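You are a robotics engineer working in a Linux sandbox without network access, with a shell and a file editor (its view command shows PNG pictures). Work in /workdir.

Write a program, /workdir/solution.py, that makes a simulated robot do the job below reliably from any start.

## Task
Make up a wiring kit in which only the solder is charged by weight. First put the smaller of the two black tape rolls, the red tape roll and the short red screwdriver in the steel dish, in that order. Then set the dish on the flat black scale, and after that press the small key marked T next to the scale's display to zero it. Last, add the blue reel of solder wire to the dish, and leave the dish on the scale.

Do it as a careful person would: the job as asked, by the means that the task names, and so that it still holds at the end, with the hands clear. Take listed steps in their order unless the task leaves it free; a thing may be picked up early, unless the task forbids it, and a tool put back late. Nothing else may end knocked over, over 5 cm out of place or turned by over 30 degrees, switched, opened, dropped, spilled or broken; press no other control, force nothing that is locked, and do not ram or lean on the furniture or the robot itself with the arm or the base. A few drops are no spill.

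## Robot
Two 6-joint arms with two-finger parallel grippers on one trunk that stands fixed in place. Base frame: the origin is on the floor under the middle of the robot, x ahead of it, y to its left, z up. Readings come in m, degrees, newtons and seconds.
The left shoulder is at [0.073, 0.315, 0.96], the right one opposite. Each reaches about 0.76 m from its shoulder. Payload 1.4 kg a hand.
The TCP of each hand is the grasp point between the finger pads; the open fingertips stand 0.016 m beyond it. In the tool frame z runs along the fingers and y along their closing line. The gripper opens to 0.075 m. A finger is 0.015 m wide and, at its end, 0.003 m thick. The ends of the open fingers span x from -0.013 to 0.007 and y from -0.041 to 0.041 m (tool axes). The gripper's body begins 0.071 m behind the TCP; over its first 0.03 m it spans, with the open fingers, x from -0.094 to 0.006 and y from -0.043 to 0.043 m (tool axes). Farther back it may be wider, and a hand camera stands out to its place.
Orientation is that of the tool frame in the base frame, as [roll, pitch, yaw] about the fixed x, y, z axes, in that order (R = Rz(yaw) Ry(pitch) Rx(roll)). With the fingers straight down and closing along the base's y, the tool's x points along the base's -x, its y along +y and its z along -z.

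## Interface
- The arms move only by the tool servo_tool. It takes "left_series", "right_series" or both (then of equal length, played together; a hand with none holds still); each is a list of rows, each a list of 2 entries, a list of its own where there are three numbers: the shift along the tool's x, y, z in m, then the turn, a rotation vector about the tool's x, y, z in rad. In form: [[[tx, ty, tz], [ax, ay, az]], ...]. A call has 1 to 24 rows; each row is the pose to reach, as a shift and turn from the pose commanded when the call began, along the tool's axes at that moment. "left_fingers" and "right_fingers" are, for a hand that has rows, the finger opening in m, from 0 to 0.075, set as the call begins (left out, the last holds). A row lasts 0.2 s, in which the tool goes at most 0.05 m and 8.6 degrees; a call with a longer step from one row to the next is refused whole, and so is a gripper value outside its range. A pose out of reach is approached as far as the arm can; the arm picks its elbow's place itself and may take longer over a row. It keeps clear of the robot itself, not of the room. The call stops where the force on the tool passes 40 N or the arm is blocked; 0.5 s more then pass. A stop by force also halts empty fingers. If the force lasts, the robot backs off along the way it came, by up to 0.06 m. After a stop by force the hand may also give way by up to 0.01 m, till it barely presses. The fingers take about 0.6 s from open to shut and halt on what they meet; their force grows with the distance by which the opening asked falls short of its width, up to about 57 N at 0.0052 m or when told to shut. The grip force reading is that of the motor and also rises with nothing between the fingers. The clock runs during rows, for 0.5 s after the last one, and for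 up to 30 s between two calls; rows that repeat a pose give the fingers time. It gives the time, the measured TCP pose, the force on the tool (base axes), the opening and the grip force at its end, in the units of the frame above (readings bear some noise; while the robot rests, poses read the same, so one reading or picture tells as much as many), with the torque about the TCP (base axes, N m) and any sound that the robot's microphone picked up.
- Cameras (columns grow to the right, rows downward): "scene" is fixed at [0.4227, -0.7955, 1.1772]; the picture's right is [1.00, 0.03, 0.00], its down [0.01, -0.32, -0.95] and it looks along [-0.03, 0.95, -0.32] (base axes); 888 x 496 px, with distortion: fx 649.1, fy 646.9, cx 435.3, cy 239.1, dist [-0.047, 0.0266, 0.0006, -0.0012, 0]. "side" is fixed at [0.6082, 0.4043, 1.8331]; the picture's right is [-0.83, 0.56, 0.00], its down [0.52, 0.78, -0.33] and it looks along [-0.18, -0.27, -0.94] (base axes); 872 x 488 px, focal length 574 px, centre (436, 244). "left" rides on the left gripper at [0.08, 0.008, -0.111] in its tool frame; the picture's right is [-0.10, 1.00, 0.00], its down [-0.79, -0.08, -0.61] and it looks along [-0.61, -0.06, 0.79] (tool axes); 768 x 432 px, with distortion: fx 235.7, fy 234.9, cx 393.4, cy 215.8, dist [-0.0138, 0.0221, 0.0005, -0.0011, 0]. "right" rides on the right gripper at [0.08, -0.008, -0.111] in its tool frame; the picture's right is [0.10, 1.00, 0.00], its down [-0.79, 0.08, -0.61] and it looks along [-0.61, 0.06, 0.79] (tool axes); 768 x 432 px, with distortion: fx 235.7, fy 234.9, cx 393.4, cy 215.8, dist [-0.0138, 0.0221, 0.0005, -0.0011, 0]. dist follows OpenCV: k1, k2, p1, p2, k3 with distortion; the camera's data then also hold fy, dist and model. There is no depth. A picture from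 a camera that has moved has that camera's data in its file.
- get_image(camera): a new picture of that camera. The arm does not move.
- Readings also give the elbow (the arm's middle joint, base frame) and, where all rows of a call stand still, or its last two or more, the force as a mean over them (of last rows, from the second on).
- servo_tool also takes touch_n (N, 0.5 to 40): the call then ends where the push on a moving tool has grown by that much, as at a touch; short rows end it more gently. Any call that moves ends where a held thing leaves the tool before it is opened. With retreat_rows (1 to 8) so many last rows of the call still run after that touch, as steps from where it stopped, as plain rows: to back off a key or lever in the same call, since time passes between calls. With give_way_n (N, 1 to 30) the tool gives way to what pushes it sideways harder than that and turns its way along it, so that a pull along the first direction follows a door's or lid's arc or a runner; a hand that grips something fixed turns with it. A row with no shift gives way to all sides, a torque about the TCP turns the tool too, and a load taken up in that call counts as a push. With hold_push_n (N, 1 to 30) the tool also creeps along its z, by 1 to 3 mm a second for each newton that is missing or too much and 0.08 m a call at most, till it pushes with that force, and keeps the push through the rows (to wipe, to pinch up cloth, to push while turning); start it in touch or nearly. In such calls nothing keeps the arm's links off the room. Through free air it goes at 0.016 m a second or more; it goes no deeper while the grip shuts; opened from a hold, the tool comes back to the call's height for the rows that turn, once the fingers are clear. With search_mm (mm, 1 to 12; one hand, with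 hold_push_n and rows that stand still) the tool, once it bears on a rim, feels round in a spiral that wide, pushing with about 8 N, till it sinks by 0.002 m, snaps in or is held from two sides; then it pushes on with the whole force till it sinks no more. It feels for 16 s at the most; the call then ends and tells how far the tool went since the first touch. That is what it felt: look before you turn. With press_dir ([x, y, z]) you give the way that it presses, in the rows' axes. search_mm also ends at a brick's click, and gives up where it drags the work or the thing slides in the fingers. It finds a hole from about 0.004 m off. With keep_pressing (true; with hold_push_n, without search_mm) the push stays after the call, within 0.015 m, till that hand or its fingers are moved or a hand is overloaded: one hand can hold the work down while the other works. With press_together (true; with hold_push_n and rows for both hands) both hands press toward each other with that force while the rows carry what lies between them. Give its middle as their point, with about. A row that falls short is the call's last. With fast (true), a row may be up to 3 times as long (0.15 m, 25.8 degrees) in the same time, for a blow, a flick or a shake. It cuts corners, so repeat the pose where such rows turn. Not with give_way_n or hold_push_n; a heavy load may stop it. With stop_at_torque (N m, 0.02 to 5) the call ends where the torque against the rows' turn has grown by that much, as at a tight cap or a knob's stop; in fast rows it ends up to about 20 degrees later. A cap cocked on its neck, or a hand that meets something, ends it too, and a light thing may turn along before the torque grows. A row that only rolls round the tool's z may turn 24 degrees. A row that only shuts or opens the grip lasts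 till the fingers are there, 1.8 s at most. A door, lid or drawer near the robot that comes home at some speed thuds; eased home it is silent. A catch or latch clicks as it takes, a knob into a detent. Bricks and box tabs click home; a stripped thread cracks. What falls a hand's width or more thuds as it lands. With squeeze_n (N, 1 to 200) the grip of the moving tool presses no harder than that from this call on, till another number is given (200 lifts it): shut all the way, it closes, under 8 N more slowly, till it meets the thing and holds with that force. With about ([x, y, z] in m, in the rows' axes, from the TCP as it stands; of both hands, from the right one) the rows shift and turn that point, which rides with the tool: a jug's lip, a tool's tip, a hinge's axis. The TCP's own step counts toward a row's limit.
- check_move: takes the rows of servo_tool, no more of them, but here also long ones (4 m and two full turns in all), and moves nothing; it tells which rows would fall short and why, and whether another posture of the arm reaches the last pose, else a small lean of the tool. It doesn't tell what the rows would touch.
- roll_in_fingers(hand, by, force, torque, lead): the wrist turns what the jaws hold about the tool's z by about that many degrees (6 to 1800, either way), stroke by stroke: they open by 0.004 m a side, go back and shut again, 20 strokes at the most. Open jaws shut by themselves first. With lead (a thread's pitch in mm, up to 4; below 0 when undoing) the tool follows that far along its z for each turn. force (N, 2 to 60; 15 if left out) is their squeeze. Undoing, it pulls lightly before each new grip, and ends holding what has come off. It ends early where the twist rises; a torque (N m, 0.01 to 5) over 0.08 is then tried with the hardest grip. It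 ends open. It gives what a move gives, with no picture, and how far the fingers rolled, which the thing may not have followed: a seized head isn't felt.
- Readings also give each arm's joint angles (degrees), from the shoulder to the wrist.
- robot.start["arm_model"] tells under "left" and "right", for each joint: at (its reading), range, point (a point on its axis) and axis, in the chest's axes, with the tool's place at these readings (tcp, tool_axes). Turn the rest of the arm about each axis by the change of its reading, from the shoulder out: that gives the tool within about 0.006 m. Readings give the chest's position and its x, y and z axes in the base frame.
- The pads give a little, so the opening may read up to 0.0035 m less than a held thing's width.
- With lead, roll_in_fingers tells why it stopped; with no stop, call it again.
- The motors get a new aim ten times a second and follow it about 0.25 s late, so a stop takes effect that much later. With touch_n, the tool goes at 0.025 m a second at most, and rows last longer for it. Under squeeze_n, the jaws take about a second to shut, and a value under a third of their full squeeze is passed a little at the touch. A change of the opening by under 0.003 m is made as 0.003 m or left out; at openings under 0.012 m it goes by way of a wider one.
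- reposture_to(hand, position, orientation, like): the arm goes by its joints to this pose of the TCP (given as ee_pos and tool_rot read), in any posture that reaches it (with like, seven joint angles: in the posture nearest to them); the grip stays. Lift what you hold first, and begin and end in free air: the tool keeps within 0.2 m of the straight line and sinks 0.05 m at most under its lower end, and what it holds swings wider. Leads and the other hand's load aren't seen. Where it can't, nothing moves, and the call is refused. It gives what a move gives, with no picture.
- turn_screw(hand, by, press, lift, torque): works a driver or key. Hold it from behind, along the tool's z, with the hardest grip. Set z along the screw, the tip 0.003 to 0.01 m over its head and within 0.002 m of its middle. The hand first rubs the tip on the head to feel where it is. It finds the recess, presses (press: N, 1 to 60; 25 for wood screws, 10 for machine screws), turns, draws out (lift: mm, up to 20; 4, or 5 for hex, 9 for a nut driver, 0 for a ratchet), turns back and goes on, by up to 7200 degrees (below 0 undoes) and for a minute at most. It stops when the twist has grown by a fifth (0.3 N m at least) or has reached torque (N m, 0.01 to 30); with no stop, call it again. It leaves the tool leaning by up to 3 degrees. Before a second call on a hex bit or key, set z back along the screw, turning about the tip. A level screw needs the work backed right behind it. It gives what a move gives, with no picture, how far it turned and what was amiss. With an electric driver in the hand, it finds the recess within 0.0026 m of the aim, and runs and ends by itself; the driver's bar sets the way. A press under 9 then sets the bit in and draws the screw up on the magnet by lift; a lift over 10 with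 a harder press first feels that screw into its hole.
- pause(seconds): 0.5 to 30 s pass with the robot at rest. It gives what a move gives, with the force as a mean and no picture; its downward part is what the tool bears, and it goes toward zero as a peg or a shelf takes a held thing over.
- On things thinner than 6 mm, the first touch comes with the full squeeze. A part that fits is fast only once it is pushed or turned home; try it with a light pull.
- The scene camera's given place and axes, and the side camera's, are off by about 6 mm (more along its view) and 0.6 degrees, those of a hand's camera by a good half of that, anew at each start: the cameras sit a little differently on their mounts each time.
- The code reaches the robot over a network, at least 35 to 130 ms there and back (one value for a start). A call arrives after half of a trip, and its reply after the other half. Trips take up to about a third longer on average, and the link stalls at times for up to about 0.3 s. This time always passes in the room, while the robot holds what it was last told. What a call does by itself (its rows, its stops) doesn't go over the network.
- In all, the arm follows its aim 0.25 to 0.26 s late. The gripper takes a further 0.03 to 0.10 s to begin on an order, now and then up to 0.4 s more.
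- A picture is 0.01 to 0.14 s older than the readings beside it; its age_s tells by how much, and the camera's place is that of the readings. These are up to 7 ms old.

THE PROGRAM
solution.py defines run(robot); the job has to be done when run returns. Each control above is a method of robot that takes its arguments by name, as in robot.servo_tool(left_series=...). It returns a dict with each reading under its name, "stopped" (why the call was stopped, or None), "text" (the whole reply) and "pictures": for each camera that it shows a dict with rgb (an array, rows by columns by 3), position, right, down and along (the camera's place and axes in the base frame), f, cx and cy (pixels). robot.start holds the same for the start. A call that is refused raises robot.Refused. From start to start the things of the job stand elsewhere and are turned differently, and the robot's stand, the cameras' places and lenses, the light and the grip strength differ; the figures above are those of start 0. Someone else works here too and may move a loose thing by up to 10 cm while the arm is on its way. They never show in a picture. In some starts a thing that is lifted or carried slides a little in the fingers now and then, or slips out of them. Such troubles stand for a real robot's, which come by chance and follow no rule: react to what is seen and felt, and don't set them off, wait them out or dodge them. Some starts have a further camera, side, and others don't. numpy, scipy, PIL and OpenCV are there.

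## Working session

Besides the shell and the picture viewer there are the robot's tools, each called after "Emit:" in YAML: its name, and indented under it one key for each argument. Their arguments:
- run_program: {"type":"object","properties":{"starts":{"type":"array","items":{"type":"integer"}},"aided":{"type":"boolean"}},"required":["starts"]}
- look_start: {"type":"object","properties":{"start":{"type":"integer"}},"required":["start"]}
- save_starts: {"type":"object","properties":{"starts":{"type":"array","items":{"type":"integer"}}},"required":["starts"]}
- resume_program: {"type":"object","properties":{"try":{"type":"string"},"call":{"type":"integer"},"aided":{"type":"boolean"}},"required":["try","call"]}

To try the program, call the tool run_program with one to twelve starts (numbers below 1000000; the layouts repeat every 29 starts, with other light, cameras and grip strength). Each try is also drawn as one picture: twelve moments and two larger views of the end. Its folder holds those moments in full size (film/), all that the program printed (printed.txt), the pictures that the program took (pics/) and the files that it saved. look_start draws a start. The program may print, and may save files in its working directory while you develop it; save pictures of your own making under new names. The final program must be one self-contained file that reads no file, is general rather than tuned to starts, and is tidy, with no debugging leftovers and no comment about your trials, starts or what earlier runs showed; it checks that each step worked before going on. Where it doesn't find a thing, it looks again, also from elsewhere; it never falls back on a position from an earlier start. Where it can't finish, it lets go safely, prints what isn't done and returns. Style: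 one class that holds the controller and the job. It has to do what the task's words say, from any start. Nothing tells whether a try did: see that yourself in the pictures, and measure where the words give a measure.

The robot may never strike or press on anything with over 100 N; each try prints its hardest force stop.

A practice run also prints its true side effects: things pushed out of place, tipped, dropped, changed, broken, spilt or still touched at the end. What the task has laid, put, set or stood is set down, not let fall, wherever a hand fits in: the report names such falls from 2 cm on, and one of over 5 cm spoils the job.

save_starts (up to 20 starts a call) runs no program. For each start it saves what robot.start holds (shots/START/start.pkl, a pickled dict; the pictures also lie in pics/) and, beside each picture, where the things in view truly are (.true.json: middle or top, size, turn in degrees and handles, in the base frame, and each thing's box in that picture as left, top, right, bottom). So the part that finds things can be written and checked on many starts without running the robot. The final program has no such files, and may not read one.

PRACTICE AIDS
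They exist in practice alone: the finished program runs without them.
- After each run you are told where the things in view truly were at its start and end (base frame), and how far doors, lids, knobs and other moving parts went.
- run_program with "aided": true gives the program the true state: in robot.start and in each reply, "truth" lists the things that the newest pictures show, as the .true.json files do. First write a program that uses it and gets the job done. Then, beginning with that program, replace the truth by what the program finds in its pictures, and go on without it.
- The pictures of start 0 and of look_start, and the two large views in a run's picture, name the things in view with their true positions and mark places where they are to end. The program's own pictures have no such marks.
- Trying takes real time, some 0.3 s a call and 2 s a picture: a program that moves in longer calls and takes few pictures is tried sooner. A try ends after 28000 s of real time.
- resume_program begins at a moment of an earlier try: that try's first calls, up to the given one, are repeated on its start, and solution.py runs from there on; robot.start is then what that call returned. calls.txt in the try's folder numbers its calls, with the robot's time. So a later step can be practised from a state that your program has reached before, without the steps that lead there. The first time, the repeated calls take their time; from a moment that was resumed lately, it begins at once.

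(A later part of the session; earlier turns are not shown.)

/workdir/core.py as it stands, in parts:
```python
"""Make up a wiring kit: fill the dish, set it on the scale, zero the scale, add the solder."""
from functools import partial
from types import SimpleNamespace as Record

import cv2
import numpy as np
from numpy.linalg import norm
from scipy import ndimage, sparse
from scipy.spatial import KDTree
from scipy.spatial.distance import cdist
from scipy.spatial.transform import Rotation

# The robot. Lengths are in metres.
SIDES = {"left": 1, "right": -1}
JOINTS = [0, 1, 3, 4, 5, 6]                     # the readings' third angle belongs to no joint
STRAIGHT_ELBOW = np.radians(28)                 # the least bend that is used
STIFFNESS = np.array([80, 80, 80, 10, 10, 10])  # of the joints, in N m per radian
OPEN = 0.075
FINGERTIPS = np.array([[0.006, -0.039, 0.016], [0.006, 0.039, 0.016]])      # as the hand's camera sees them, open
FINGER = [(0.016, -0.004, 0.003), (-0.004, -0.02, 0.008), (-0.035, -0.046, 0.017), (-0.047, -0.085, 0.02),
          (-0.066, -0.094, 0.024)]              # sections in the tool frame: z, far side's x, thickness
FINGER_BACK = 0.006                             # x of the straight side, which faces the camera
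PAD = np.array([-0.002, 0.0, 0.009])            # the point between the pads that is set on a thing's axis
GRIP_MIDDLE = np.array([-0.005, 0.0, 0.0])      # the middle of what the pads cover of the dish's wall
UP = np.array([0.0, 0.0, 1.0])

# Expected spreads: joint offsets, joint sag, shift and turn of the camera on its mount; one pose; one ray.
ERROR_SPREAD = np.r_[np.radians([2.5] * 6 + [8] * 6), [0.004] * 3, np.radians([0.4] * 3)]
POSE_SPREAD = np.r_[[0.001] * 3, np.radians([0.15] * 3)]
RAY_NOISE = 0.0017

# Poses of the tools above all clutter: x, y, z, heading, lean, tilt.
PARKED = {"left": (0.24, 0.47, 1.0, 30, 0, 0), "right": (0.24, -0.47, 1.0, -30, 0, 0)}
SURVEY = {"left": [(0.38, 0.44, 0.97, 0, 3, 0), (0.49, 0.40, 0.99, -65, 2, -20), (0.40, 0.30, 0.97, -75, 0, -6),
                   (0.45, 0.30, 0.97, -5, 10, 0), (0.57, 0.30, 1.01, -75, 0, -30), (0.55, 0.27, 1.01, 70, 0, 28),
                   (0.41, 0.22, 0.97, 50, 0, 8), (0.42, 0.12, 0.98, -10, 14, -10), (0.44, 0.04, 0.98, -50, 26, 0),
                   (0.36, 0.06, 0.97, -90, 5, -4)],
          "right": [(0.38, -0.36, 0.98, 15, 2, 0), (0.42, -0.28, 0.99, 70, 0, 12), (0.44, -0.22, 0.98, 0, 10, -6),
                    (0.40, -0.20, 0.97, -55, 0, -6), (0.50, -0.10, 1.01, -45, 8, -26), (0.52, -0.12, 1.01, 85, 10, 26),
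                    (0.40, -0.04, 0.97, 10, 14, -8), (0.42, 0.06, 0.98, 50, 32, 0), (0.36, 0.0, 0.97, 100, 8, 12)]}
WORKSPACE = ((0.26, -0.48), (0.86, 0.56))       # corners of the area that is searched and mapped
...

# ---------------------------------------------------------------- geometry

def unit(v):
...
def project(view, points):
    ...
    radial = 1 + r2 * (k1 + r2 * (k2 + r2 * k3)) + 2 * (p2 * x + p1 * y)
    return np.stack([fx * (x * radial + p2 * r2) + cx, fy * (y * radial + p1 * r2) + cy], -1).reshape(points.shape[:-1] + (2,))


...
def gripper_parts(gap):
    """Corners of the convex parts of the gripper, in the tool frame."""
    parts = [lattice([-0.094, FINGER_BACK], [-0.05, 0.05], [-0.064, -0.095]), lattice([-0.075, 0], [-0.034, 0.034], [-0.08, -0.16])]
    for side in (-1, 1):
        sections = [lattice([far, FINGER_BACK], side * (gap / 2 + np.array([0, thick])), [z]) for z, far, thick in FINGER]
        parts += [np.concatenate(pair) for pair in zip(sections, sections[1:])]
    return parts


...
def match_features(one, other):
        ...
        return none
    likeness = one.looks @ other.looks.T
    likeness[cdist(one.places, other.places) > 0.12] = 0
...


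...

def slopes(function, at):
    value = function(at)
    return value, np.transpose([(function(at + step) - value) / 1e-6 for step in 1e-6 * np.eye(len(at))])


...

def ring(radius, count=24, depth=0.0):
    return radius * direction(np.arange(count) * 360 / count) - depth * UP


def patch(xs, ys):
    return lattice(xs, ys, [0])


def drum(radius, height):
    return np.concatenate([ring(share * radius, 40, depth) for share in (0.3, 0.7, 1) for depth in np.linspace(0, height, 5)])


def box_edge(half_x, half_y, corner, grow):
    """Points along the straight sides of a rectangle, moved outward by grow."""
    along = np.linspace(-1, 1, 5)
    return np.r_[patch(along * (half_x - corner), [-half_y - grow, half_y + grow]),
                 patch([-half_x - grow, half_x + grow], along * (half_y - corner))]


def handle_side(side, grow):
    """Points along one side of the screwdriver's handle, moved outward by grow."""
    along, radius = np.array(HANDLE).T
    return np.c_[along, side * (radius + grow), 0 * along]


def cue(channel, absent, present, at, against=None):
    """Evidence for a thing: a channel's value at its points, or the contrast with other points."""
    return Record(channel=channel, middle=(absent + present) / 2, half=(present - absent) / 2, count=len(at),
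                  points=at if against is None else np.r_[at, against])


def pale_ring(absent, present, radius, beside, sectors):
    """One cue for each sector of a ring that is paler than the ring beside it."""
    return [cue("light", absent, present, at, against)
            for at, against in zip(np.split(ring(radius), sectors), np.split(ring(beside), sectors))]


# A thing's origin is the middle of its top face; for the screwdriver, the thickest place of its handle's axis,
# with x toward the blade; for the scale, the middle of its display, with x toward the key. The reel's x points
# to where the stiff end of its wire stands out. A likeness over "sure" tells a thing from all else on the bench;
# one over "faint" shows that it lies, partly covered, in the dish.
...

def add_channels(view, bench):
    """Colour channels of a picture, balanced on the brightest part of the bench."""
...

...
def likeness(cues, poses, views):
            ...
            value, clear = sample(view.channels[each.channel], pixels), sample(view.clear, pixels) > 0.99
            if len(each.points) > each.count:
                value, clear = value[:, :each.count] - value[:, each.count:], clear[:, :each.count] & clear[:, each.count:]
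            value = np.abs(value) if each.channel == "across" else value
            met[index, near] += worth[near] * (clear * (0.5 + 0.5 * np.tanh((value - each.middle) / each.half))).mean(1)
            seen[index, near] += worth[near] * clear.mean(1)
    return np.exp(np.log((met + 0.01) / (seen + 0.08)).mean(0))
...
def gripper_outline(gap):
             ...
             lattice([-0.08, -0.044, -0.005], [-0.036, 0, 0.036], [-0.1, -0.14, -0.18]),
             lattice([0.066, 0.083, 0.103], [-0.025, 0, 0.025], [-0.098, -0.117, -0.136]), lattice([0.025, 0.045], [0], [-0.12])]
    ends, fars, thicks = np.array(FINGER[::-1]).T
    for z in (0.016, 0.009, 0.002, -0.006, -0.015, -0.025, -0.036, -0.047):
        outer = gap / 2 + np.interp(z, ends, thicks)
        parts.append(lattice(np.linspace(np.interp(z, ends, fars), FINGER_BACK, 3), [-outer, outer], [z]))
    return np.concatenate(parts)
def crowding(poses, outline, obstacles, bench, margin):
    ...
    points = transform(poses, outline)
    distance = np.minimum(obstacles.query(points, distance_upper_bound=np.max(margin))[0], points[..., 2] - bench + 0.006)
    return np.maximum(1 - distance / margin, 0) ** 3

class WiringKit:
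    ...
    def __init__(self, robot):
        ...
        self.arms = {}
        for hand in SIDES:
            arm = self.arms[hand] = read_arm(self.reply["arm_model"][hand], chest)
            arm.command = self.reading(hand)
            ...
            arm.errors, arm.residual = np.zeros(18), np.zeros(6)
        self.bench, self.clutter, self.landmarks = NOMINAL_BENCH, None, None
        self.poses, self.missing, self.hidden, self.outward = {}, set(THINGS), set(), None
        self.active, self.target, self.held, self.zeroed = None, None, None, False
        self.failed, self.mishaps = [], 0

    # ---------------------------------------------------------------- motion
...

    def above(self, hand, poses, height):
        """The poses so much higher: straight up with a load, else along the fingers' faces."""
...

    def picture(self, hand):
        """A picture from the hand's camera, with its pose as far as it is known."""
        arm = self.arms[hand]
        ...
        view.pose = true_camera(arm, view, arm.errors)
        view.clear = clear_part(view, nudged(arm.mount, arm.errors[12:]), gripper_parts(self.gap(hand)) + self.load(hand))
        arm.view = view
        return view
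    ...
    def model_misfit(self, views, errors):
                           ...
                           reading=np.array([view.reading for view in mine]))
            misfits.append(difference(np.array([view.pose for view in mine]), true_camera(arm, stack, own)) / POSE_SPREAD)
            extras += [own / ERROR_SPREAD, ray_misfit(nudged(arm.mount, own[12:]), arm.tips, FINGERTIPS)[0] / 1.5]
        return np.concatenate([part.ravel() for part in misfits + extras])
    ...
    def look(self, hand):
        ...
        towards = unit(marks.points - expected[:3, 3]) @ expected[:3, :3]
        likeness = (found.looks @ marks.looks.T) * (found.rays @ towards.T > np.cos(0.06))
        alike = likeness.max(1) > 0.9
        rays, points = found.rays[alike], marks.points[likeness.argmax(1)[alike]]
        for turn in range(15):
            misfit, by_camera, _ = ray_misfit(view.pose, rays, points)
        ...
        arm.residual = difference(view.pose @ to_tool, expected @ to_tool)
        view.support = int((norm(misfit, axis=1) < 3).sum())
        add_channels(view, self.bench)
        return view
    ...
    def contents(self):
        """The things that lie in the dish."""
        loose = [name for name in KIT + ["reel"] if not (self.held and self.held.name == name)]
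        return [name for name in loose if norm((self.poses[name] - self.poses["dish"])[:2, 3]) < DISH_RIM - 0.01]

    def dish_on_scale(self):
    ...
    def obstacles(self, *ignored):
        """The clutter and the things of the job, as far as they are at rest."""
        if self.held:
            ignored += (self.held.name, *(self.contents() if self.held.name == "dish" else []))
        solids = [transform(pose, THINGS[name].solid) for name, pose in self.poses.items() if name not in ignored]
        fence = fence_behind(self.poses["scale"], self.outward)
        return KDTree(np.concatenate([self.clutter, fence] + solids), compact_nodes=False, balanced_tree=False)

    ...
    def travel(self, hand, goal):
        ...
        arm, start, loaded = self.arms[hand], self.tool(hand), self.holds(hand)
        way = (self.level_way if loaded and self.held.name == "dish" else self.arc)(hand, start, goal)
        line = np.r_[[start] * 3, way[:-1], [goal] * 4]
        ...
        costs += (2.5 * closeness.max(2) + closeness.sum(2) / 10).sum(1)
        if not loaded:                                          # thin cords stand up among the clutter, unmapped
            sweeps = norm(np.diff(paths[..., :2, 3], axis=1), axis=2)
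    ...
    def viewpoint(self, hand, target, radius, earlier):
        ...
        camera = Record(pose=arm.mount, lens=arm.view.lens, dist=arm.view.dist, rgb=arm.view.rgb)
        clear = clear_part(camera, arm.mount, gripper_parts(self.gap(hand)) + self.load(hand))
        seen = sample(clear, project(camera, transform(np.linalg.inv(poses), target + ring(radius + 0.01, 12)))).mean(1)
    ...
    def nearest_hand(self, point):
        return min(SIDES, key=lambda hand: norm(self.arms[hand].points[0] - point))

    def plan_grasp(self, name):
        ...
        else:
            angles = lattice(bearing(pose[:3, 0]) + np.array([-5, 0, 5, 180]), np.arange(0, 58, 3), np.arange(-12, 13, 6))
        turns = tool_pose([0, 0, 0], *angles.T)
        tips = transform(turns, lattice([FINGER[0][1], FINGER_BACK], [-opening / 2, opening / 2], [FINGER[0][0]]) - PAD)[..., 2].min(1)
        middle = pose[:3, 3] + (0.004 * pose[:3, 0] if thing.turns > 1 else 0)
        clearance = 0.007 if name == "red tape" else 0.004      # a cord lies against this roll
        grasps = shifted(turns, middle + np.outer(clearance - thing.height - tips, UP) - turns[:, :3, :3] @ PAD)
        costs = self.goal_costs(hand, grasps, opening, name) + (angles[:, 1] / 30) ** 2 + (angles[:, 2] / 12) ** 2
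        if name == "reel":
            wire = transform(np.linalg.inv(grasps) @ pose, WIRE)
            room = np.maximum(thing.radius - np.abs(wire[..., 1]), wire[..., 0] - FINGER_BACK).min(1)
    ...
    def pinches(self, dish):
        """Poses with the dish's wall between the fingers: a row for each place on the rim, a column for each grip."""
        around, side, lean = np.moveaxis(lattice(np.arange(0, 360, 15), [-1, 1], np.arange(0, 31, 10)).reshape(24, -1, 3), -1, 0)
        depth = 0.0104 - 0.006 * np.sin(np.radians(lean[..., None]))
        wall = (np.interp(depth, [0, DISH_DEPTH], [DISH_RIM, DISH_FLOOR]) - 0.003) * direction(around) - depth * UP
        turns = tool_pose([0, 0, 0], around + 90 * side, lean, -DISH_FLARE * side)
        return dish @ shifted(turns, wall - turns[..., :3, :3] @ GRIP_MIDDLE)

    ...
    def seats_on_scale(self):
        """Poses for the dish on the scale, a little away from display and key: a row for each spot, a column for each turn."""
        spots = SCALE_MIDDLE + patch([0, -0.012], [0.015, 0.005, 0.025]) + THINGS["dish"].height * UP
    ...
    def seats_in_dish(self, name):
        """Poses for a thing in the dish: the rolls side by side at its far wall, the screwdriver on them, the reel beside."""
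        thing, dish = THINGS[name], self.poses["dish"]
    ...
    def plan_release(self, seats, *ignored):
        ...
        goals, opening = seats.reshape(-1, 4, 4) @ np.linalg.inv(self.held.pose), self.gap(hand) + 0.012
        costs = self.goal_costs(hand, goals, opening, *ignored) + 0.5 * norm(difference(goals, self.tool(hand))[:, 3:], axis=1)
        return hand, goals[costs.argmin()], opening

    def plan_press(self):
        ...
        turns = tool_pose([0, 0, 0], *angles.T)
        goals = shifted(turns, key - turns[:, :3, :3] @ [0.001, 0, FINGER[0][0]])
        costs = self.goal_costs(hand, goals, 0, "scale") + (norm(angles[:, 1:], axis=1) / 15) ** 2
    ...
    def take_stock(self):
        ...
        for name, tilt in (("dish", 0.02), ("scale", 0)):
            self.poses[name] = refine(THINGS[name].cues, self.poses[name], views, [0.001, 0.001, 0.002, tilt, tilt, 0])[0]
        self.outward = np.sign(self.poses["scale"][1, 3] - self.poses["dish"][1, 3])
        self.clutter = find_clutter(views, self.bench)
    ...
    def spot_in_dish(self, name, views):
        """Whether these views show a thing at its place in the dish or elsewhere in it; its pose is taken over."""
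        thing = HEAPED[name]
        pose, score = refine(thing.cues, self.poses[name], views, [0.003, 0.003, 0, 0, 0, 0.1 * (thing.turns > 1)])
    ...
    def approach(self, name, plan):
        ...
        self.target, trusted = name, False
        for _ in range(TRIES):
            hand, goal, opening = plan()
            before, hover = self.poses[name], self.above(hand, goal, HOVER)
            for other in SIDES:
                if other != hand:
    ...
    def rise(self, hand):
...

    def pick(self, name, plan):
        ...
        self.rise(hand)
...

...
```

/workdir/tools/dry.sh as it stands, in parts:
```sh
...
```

```bash
cd /workdir && python3 - <<'E'
import sys; sys.path.insert(0,'tools')
from ed import *
open('src/0_head.py','w').write('''"""Make up a wiring kit: fill the dish, set it on the scale, zero the scale, add the solder.

Both hands picture the bench first. From these pictures the program finds the things of the job, maps the rest and
learns how far the soft arms stand from their readings. It looks again before every grasp, release and key press,
and checks the result afterwards. Lengths are in metres, poses are 4 x 4 matrices in the base frame.
"""
from functools import partial
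from types import SimpleNamespace as Record

import cv2
import numpy as np
from numpy.linalg import norm
from scipy import ndimage, sparse
from scipy.spatial import KDTree
from scipy.spatial.distance import cdist
from scipy.spatial.transform import Rotation

UP = np.array([0.0, 0.0, 1.0])

# The arms.
HANDS = ("left", "right")
JOINTS = [0, 1, 3, 4, 5, 6]                     # the readings' third angle belongs to no joint
STRAIGHT_ELBOW = np.radians(28)                 # the least bend that is used
STIFFNESS = np.array([80, 80, 80, 10, 10, 10])  # of the joints, in N m per radian

# The gripper, in the tool frame.
OPEN, EMPTY = 0.075, 0.0015                     # the widest gap, and the gap under which nothing is held
FINGER = [(0.016, -0.004, 0.003), (-0.004, -0.02, 0.008), (-0.035, -0.046, 0.017), (-0.047, -0.085, 0.02),
          (-0.066, -0.094, 0.024)]              # sections from the tip on: z, the slanted side's x, thickness
FINGER_END, FINGER_BACK = 0.016, 0.006          # z of the tip; x of the straight side, which faces the camera
FINGERTIPS = np.array([[FINGER_BACK, -0.039, FINGER_END], [FINGER_BACK, 0.039, FINGER_END]])
PAD = np.array([-0.002, 0.0, 0.009])            # the point between the pads that is set on a thing's axis
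PINCH = np.array([-0.005, 0.0, 0.0])            # the middle of what the pads cover of the dish's wall

# Expected spreads: joint offsets, joint sag, shift and turn of the camera on its mount; one pose; one ray.
ERROR_SPREAD = np.r_[np.radians([2.5] * 6 + [8] * 6), [0.004] * 3, np.radians([0.4] * 3)]
POSE_SPREAD = np.r_[[0.001] * 3, np.radians([0.15] * 3)]
RAY_NOISE = 0.0017

# Poses of the tools above all clutter: x, y, z, heading, lean, tilt.
PARKED = {"left": (0.24, 0.47, 1.0, 30, 0, 0), "right": (0.24, -0.47, 1.0, -30, 0, 0)}
SURVEY = {"left": [(0.38, 0.44, 0.97, 0, 3, 0), (0.49, 0.40, 0.99, -65, 2, -20), (0.40, 0.30, 0.97, -75, 0, -6),
                   (0.45, 0.30, 0.97, -5, 10, 0), (0.57, 0.30, 1.01, -75, 0, -30), (0.55, 0.27, 1.01, 70, 0, 28),
                   (0.41, 0.22, 0.97, 50, 0, 8), (0.42, 0.12, 0.98, -10, 14, -10), (0.44, 0.04, 0.98, -50, 26, 0),
                   (0.36, 0.06, 0.97, -90, 5, -4)],
          "right": [(0.38, -0.36, 0.98, 15, 2, 0), (0.42, -0.28, 0.99, 70, 0, 12), (0.44, -0.22, 0.98, 0, 10, -6),
                    (0.40, -0.20, 0.97, -55, 0, -6), (0.50, -0.10, 1.01, -45, 8, -26), (0.52, -0.12, 1.01, 85, 10, 26),
                    (0.40, -0.04, 0.97, 10, 14, -8), (0.42, 0.06, 0.98, 50, 32, 0), (0.36, 0.0, 0.97, 100, 8, 12)]}

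# The way of working.
WORKSPACE = ((0.26, -0.48), (0.86, 0.56))       # corners of the area that is searched and mapped
BENCH_GUESS = 0.76                              # its height, until the survey has measured it
HOVER = 0.045                                   # above its goal, where a hand takes a last look
GENTLE, FIRM = 0.012, 0.02                      # how far the command may lead a tool that bears on something
WAYPOINTS = 21
APPROACHES, SIGHTS, MISHAPS = 4, 5, 10          # limits: to one thing, of one place, in the whole job


''')
sub('src/a_geometry.py',('\n# ---------------------------------------------------------------- geometry','# ---------------------------------------------------------------- geometry'))
sub('src/b_camera.py',
('''    return np.stack([fx * (x * radial + p2 * r2) + cx, fy * (y * radial + p1 * r2) + cy], -1).reshape(points.shape[:-1] + (2,))
''','''    pixels = np.stack([fx * (x * radial + p2 * r2) + cx, fy * (y * radial + p1 * r2) + cy], -1)
    return pixels.reshape(points.shape[:-1] + (2,))
'''),
('''    parts = [lattice([-0.094, FINGER_BACK], [-0.05, 0.05], [-0.064, -0.095]), lattice([-0.075, 0], [-0.034, 0.034], [-0.08, -0.16])]
''','''    parts = [lattice([-0.094, FINGER_BACK], [-0.05, 0.05], [-0.064, -0.095]),
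             lattice([-0.075, 0], [-0.034, 0.034], [-0.08, -0.16])]
'''),
('''        sections = [lattice([far, FINGER_BACK], side * (gap / 2 + np.array([0, thick])), [z]) for z, far, thick in FINGER]
''','''        sections = [lattice([x, FINGER_BACK], side * (gap / 2 + np.array([0, thick])), [z]) for z, x, thick in FINGER]
'''),
('''def slopes(function, at):
''','''def slopes(function, at):
    """A function's value and its matrix of derivatives."""
'''))
between('src/c_things.py','def ring(radius','def add_channels','''def ring(radius, count=24, depth=0.0):
    return radius * direction(np.arange(count) * 360 / count) - depth * UP


def patch(xs, ys):
    return lattice(xs, ys, [0])


def drum(radius, height):
    return np.concatenate([ring(share * radius, 40, depth)
                           for share in (0.3, 0.7, 1) for depth in np.linspace(0, height, 5)])


def box_edge(half_x, half_y, corner, grow):
    """Points along the straight sides of a rectangle, moved outward by grow."""
    along = np.linspace(-1, 1, 5)
    return np.r_[patch(along * (half_x - corner), [-half_y - grow, half_y + grow]),
                 patch([-half_x - grow, half_x + grow], along * (half_y - corner))]


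def handle_side(side, grow):
    """Points along one side of the screwdriver's handle, moved outward by grow."""
    along, radius = np.array(HANDLE).T
    return np.c_[along, side * (radius + grow), 0 * along]


def cue(channel, absent, present, at, against=None):
    """Evidence for a thing: a channel's value at its points, or the contrast with other points."""
    return Record(channel=channel, middle=(absent + present) / 2, half=(present - absent) / 2, count=len(at),
                  points=at if against is None else np.r_[at, against])


def pale_ring(absent, present, radius, beside, sectors):
    """One cue for each sector of a ring that is paler than the ring beside it."""
    return [cue("light", absent, present, at, against)
            for at, against in zip(np.split(ring(radius), sectors), np.split(ring(beside), sectors))]


HANDLE = [(-0.013, 0.0105), (-0.006, 0.013), (0.002, 0.0135), (0.010, 0.012), (0.018, 0.0095), (0.028, 0.0075),
          (0.038, 0.0085)]                      # places along the screwdriver and its radius there
SHANK = [(0.048, 0.003), (0.056, 0.003), (0.064, 0.003), (0.072, 0.003)]
BUTT, FERRULE = -0.019, 0.044                   # the handle's ends
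WIRE = np.linspace([0.029, -0.0017, 0.003], [0.038, -0.010, 0.018], 15)     # the stiff end that stands off the reel
DISH_RIM, DISH_FLOOR = 0.0745, 0.063            # radii
DISH_HEIGHT, DISH_DEPTH, DISH_FLARE = 0.043, 0.028, 20
SCALE_MIDDLE, SCALE_HALF = np.array([0.0, 0.0857, 0.0]), np.array([0.085, 0.11])
KEY = np.array([0.055, 0.0, 0.003])

# A thing's origin is the middle of its top face; for the screwdriver, the thickest place of its handle's axis, with
# x toward the blade; for the scale, the middle of its display, with x toward the key. "height" is that of the origin,
# "spare" that of the fingertips in a grasp, "weight" is in newtons, and "turns" is how many a search has to try.
# A likeness over "sure" tells a thing from all else on the bench; over "faint", it lies partly covered in the dish.
THINGS = {
    "black tape": Record(
        radius=0.023, height=0.019, spare=0.004, weight=0.2, turns=1, sure=0.56, faint=0.41,
        solid=drum(0.023, 0.019),
        cues=[cue("light", 0.0, 0.2, ring(0.0176, 16), ring(0.021, 16)),
              *pale_ring(0.03, 0.17, 0.0176, 0.021, 4), *pale_ring(0.0, 0.12, 0.0176, 0.0143, 2),
              cue("light", 0.8, 0.5, ring(0.021, 12)), cue("red", 0.4, 0.2, ring(0.021, 12))]),
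    "red tape": Record(
        radius=0.0285, height=0.016, spare=0.007, weight=0.2, turns=1, sure=0.48, faint=0.29,
        solid=drum(0.0285, 0.016),
        cues=[cue("red", 0.2, 0.5, ring(0.0235, 12)), cue("red", 0.0, 0.45, ring(0.0265), ring(0.0305)),
              cue("red", 0.0, 0.45, ring(0.0215), ring(0.0172)), cue("red", 0.45, 0.25, ring(0.007, 6))]),
    "screwdriver": Record(
        radius=0.0135, height=0.0135, spare=0.004, weight=0.4, turns=24, sure=0.6, faint=0.46,
        solid=np.concatenate([ring(radius, 12)[:, [2, 0, 1]] + [along, 0, 0] for along, radius in HANDLE + SHANK]),
        cues=[cue("red", 0.2, 0.5, ring(0.007, 8)), cue("red", 0.2, 0.5, patch([0.02, 0.028, 0.036], [-0.003, 0.003])),
              *[cue("red", 0.2, 0.5, patch([-0.006, 0, 0.006], [0.009 * side])) for side in (-1, 1)],
              *[cue("red", 0.0, 0.55, handle_side(side, -0.002), handle_side(side, 0.003)) for side in (-1, 1)],
              *[cue("red", 0.0, 0.55, patch([inside], [-0.003, 0.003]), patch([outside], [-0.003, 0.003]))
                for inside, outside in ((BUTT + 0.003, BUTT - 0.008), (FERRULE - 0.003, FERRULE + 0.007))],
              cue("thin", 0.02, 0.12, patch(np.arange(0.05, 0.071, 0.004), [0]))]),
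    "reel": Record(
        radius=0.026, height=0.028, spare=0.004, weight=1.1, turns=1, sure=0.58, faint=0.3,
        solid=np.r_[drum(0.026, 0.028), WIRE],
        cues=[cue("blue", 0.05, 0.25, ring(0.0215, 12)), cue("blue", 0.0, 0.3, ring(0.019), ring(0.015)),
              cue("blue", 0.0, 0.3, ring(0.0245), ring(0.028)), cue("light", 0.6, 0.9, ring(0.0135, 8))]),
    "dish": Record(
        radius=DISH_RIM, height=DISH_HEIGHT, weight=3.9, turns=1, sure=0.56,
        solid=np.concatenate([ring(DISH_RIM + share * (DISH_FLOOR - DISH_RIM), 120, share * DISH_DEPTH)
                              for share in np.linspace(0, 1, 8)]
                             + [ring(share * DISH_FLOOR, 150, DISH_HEIGHT) for share in (0.3, 0.65, 1)]),
        cues=[cue("edge", 0.0, 0.08, ring(DISH_RIM)),
              cue("across", 0.0, 0.2, ring(DISH_RIM - 0.002, 48), ring(DISH_RIM + 0.002, 48)),
              cue("edge", 0.0, 0.05, ring(DISH_RIM, 48), ring(DISH_RIM + 0.005, 48)),
              cue("edge", 0.0, 0.08, ring(DISH_FLOOR, 36, DISH_DEPTH)),
              cue("colour", 0.4, 0.2, ring(0.07, 16, 0.005))]),
    "scale": Record(
        radius=0.06, height=0.018, turns=36, sure=0.56,
        solid=SCALE_MIDDLE + patch(*[np.linspace(-half, half, 40) for half in SCALE_HALF]),
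        cues=[cue("green", 0.0, 0.04, patch([-0.008, 0.008], [-0.008, 0.008])),
              cue("light", 0.0, 0.5, box_edge(0.03, 0.012, 0.003, -0.0012), box_edge(0.03, 0.012, 0.003, 0.0012)),
              cue("light", 0.0, 0.3, box_edge(0.03, 0.012, 0.005, -0.003), box_edge(0.03, 0.012, 0.005, 0.006)),
              cue("light", 0.8, 0.5, patch([-0.06, -0.045, 0.04, 0.07], [0.02, 0.035])),
              cue("light", 0.0, 0.25, *[KEY + patch([-0.003, 0, 0.003], [y]) for y in (0.0035, 0.012)])]),
}
COVERED = {"red tape": Record(**vars(THINGS["red tape"]) | {"cues": THINGS["red tape"].cues[:-1]})}     # no open hole
SCALE_OUTLINE = [cue("light", 0.0, 0.25, *[SCALE_MIDDLE + box_edge(*SCALE_HALF, 0.02, g) for g in (0.005, -0.005)])]
KIT = ["black tape", "red tape", "screwdriver"]
ROLL_SIDES = {"black tape": 50, "red tape": -55}            # their places, in degrees round the dish from its far side


''')
sub('src/c_things.py',
('''                value, clear = value[:, :each.count] - value[:, each.count:], clear[:, :each.count] & clear[:, each.count:]
''','''                value, clear = np.subtract(*np.hsplit(value, 2)), np.logical_and(*np.hsplit(clear, 2))
'''),
('''            if len(each.points) > each.count:''','''            if each.contrast:'''),
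('''    return Record(channel=channel, middle=(absent + present) / 2, half=(present - absent) / 2, count=len(at),
                  points=at if against is None else np.r_[at, against])''','''    return Record(channel=channel, middle=(absent + present) / 2, half=(present - absent) / 2,
                  contrast=against is not None, points=at if against is None else np.r_[at, against])'''),
('''            met[index, near] += worth[near] * (clear * (0.5 + 0.5 * np.tanh((value - each.middle) / each.half))).mean(1)
''','''            merit = 0.5 + 0.5 * np.tanh((value - each.middle) / each.half)
            met[index, near] += worth[near] * (clear * merit).mean(1)
'''),
('''             lattice([0.066, 0.083, 0.103], [-0.025, 0, 0.025], [-0.098, -0.117, -0.136]), lattice([0.025, 0.045], [0], [-0.12])]
    ends, fars, thicks = np.array(FINGER[::-1]).T
''','''             lattice([0.066, 0.083, 0.103], [-0.025, 0, 0.025], [-0.098, -0.117, -0.136]),
             lattice([0.025, 0.045], [0], [-0.12])]
    zs, xs, thicks = np.array(FINGER[::-1]).T
'''),
('np.interp(z, ends, thicks)','np.interp(z, zs, thicks)'),('np.interp(z, ends, fars)','np.interp(z, zs, xs)'),
('''    distance = np.minimum(obstacles.query(points, distance_upper_bound=np.max(margin))[0], points[..., 2] - bench + 0.006)
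''','''    distance = obstacles.query(points, distance_upper_bound=np.max(margin))[0]
    distance = np.minimum(distance, points[..., 2] - bench + 0.006)
'''))
sub('src/f_motion.py',
('''        for hand in SIDES:
            arm = self.arms[hand] = read_arm''','''        for hand in HANDS:
            arm = self.arms[hand] = read_arm'''),
('''        self.bench, self.clutter, self.landmarks = NOMINAL_BENCH, None, None
        self.poses, self.missing, self.hidden, self.outward = {}, set(THINGS), set(), None
        self.active, self.target, self.held, self.zeroed = None, None, None, False
        self.failed, self.mishaps = [], 0
''','''        self.bench, self.clutter, self.landmarks = BENCH_GUESS, None, None
        self.outward = None                                     # the sign of y from the dish toward the scale
        self.poses, self.missing, self.hidden = {}, set(THINGS), set()
        self.active, self.target = None, None                   # the hand that moved last, and the thing it went for
        self.held, self.zeroed = None, False
        self.failed, self.mishaps = [], 0
'''),
('''        view.clear = clear_part(view, nudged(arm.mount, arm.errors[12:]), gripper_parts(self.gap(hand)) + self.load(hand))
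''','''        view.clear = clear_part(view, nudged(arm.mount, arm.errors[12:]), self.blinds(hand))
'''),
('''    def picture(self, hand):
''','''    def blinds(self, hand):
        """The parts that are in the way of a hand's camera."""
        return gripper_parts(self.gap(hand)) + self.load(hand)

    def picture(self, hand):
'''),
('''        for hand in SIDES:
            self.park(hand)''','''        for hand in HANDS:
            self.park(hand)'''),
('''            misfits.append(difference(np.array([view.pose for view in mine]), true_camera(arm, stack, own)) / POSE_SPREAD)
''','''            poses = np.array([view.pose for view in mine])
            misfits.append(difference(poses, true_camera(arm, stack, own)) / POSE_SPREAD)
'''),
('''        view.support = int((norm(misfit, axis=1) < 3).sum())
''',''),
('''        likeness = (found.looks @ marks.looks.T) * (found.rays @ towards.T > np.cos(0.06))
        alike = likeness.max(1) > 0.9
        rays, points = found.rays[alike], marks.points[likeness.argmax(1)[alike]]
''','''        similarity = (found.looks @ marks.looks.T) * (found.rays @ towards.T > np.cos(0.06))
        alike = similarity.max(1) > 0.9
        rays, points = found.rays[alike], marks.points[similarity.argmax(1)[alike]]
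'''))
s=open('src/b_camera.py').read().replace('likeness','similarity'); open('src/b_camera.py','w').write(s)
sub('src/g_plan.py',
('clear_part(camera, arm.mount, gripper_parts(self.gap(hand)) + self.load(hand))','clear_part(camera, arm.mount, self.blinds(hand))'),
('min(SIDES, key','min(HANDS, key'),('for hand in SIDES','for hand in HANDS'),
('''            angles = lattice(bearing(pose[:3, 0]) + np.array([-5, 0, 5, 180]), np.arange(0, 58, 3), np.arange(-12, 13, 6))
''','''            headings = bearing(pose[:3, 0]) + np.array([-5, 0, 5, 180])
            angles = lattice(headings, np.arange(0, 58, 3), np.arange(-12, 13, 6))
'''),
('''        tips = transform(turns, lattice([FINGER[0][1], FINGER_BACK], [-opening / 2, opening / 2], [FINGER[0][0]]) - PAD)[..., 2].min(1)
''','''        corners = lattice([FINGER[0][1], FINGER_BACK], [-opening / 2, opening / 2], [FINGER_END])
        tips = transform(turns, corners - PAD)[..., 2].min(1)
'''),
('''        clearance = 0.007 if name == "red tape" else 0.004      # a cord lies against this roll
        grasps = shifted(turns, middle + np.outer(clearance - thing.height''','''        grasps = shifted(turns, middle + np.outer(thing.spare - thing.height'''),
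('''        if name == "reel":
            wire =''','''        if name == "reel":                                      # keep the fingers off its wire
            wire ='''),
('''        around, side, lean = np.moveaxis(lattice(np.arange(0, 360, 15), [-1, 1], np.arange(0, 31, 10)).reshape(24, -1, 3), -1, 0)
''','''        around, side, lean = lattice(np.arange(0, 360, 15), [-1, 1], np.arange(0, 31, 10)).T.reshape(3, 24, -1)
'''),('@ GRIP_MIDDLE)','@ PINCH)'),
('''        """Poses for the dish on the scale, a little away from display and key: a row for each spot, a column for each turn."""''',
'''        """Poses for the dish on the scale, clear of display and key: a row for each spot, a column for each turn."""'''),
('''        """Poses for a thing in the dish: the rolls side by side at its far wall, the screwdriver on them, the reel beside."""''',
'''        """Poses for a thing in the dish: the rolls at its far wall, the screwdriver on them, the reel beside them."""'''),
('''        costs = self.goal_costs(hand, goals, opening, *ignored) + 0.5 * norm(difference(goals, self.tool(hand))[:, 3:], axis=1)
''','''        costs = self.goal_costs(hand, goals, opening, *ignored)
        costs += 0.5 * norm(difference(goals, self.tool(hand))[:, 3:], axis=1)
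'''),('[0.001, 0, FINGER[0][0]]','[0.001, 0, FINGER_END]'),
('# thin cords stand up among the clutter, unmapped','# cords and wires are too thin to show in the map'))
sub('src/h_job.py',
('''            self.poses[name] = refine(THINGS[name].cues, self.poses[name], views, [0.001, 0.001, 0.002, tilt, tilt, 0])[0]
''','''            reach = [0.001, 0.001, 0.002, tilt, tilt, 0]
            self.poses[name] = refine(THINGS[name].cues, self.poses[name], views, reach)[0]
'''),
('thing = HEAPED[name]','thing = COVERED.get(name, THINGS[name])'),
('range(TRIES)','range(APPROACHES)'),
('''            for other in SIDES:''','''            for other in HANDS:'''),
('max(width - 0.008, 0.0015)','max(width - 0.008, EMPTY)'),
('''        if self.gap(self.held.hand) < 0.0015:''','''        if self.gap(self.held.hand) < EMPTY:'''),
('''        if self.held and self.gap(hand) < 0.0015:''','''        if self.held and self.gap(hand) < EMPTY:'''),
('self.gap(hand) > 0.0015:','self.gap(hand) > EMPTY:'),
('''        self.servo(hand, self.command_for(hand, way), 0.07 if self.holds(hand) and self.held.name == "dish" else 0.04)''',
'''        self.servo(hand, self.command_for(hand, way), 0.07 if self.has("dish") else 0.04)'''),
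('''        if name in self.missing or self.held and self.held.name == name:
''','''        if self.clutter is None or name in self.missing or self.has(name):
'''),
('''        if self.held:
            if self.held.name == name:
                return
            self.put_back()
''','''        if self.has(name):
            return
        if self.held:
            self.put_back()
'''),
('''        self.zeroed &= name == "reel" or "reel" in self.contents()
''','''        self.zeroed &= name == "reel" or "reel" in self.contents()      # any other change calls for a new zero
'''),
('''        grip[1, 3] *= name == "dish"
''','''        if name != "dish":
            grip[1, 3] = 0                                      # the fingers have centred it
'''),
('''        steps = {"find the " + ", ".join(sorted(self.missing)): self.seek} if self.missing else {}
''','''        steps = {"survey the bench": self.take_stock} if self.clutter is None else {}
        if self.missing:
            steps["find the " + ", ".join(sorted(self.missing))] = self.seek
'''),
('''        except (RuntimeError, LookupError, self.robot.Refused) as mishap:''','''        except (RuntimeError, LookupError, ValueError, cv2.error, self.robot.Refused) as mishap:'''),
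('''        if self.attempt(self.take_stock):
            while self.undone() and self.mishaps < MISHAPS:
                if not self.attempt(next(iter(self.undone().values()))):
                    self.attempt(self.recover)
            if self.held:
                self.attempt(self.put_back)
            for hand in SIDES:
                self.attempt(partial(self.park, hand))
''','''        """Do what is undone, step by step, and end with empty hands clear of the bench."""
        while self.undone() and self.mishaps < MISHAPS:
            if not self.attempt(next(iter(self.undone().values()))):
                self.attempt(self.recover)
        if self.held:
            self.attempt(self.put_back)
        for hand in HANDS:
            self.attempt(partial(self.park, hand))
'''))
sub('src/f_motion.py',('''    def above(self, hand''','''    def has(self, name):
        return self.held is not None and self.held.name == name

    def above(self, hand'''))
sub('src/g_plan.py',
('''        loose = [name for name in KIT + ["reel"] if not (self.held and self.held.name == name)]
        return [name for name in loose if norm((self.poses[name] - self.poses["dish"])[:2, 3]) < DISH_RIM - 0.01]
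''','''        return [name for name in KIT + ["reel"]
                if not self.has(name) and norm((self.poses[name] - self.poses["dish"])[:2, 3]) < DISH_RIM - 0.01]
'''),
('''if self.held.name == "dish" else []))''','''if self.has("dish") else []))'''),
('''(self.level_way if loaded and self.held.name == "dish" else self.arc)''','''(self.level_way if self.has("dish") else self.arc)'''))
E
sed -i 's/s{r.support} //' tools/tracer.py; sed -i 's/SIDES/HANDS/g' tools/*.py; python3 build.py - && awk 'length>120{print FILENAME":"FNR": "length}' src/*.py; grep -n 'SIDES\b' core.py | grep -v ROLL_; cp tools/dry.py /tmp/dry.py; sed -i 's/printf " %s",\$7/printf " %s",$6/' tools/dry.sh; bash tools/dry.sh 022_start86; wc -l core.py
```

```text
src/b_camera.py:16: 127
src/b_camera.py:39: 132
src/b_camera.py:41: 122
src/c_things.py:12: 126
src/c_things.py:55: 129
src/c_things.py:59: 129
src/c_things.py:62: 121
src/c_things.py:66: 124
src/c_things.py:72: 135
src/c_things.py:78: 128
src/c_things.py:89: 123
src/c_things.py:127: 123
src/c_things.py:219: 129
src/c_things.py:230: 122
src/f_motion.py:146: 122
src/f_motion.py:170: 122
src/g_plan.py:100: 122
src/g_plan.py:102: 135
src/g_plan.py:115: 129
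src/g_plan.py:133: 127
src/g_plan.py:138: 126
src/g_plan.py:163: 127
src/h_job.py:34: 122
583:        for hand in SIDES:
728:        for hand in SIDES:
899:        return min(SIDES, key=lambda hand: norm(self.arms[hand].points[0] - point))
933:        for hand in SIDES:
1108:            for other in SIDES:
1266:            for hand in SIDES:

NameError: name 'SIDES' is not defined1272 core.pyTraceback (most recent call last):
  File "<stdin>", line 62, in <module>
  File "/workdir/tools/ed.py", line 4, in sub
    assert s.count(a)==1,(p,a,s.count(a))
           ^^^^^^^^^^^^^
AssertionError: ('src/a_geometry.py', '\n# ---------------------------------------------------------------- geometry', 0)
```

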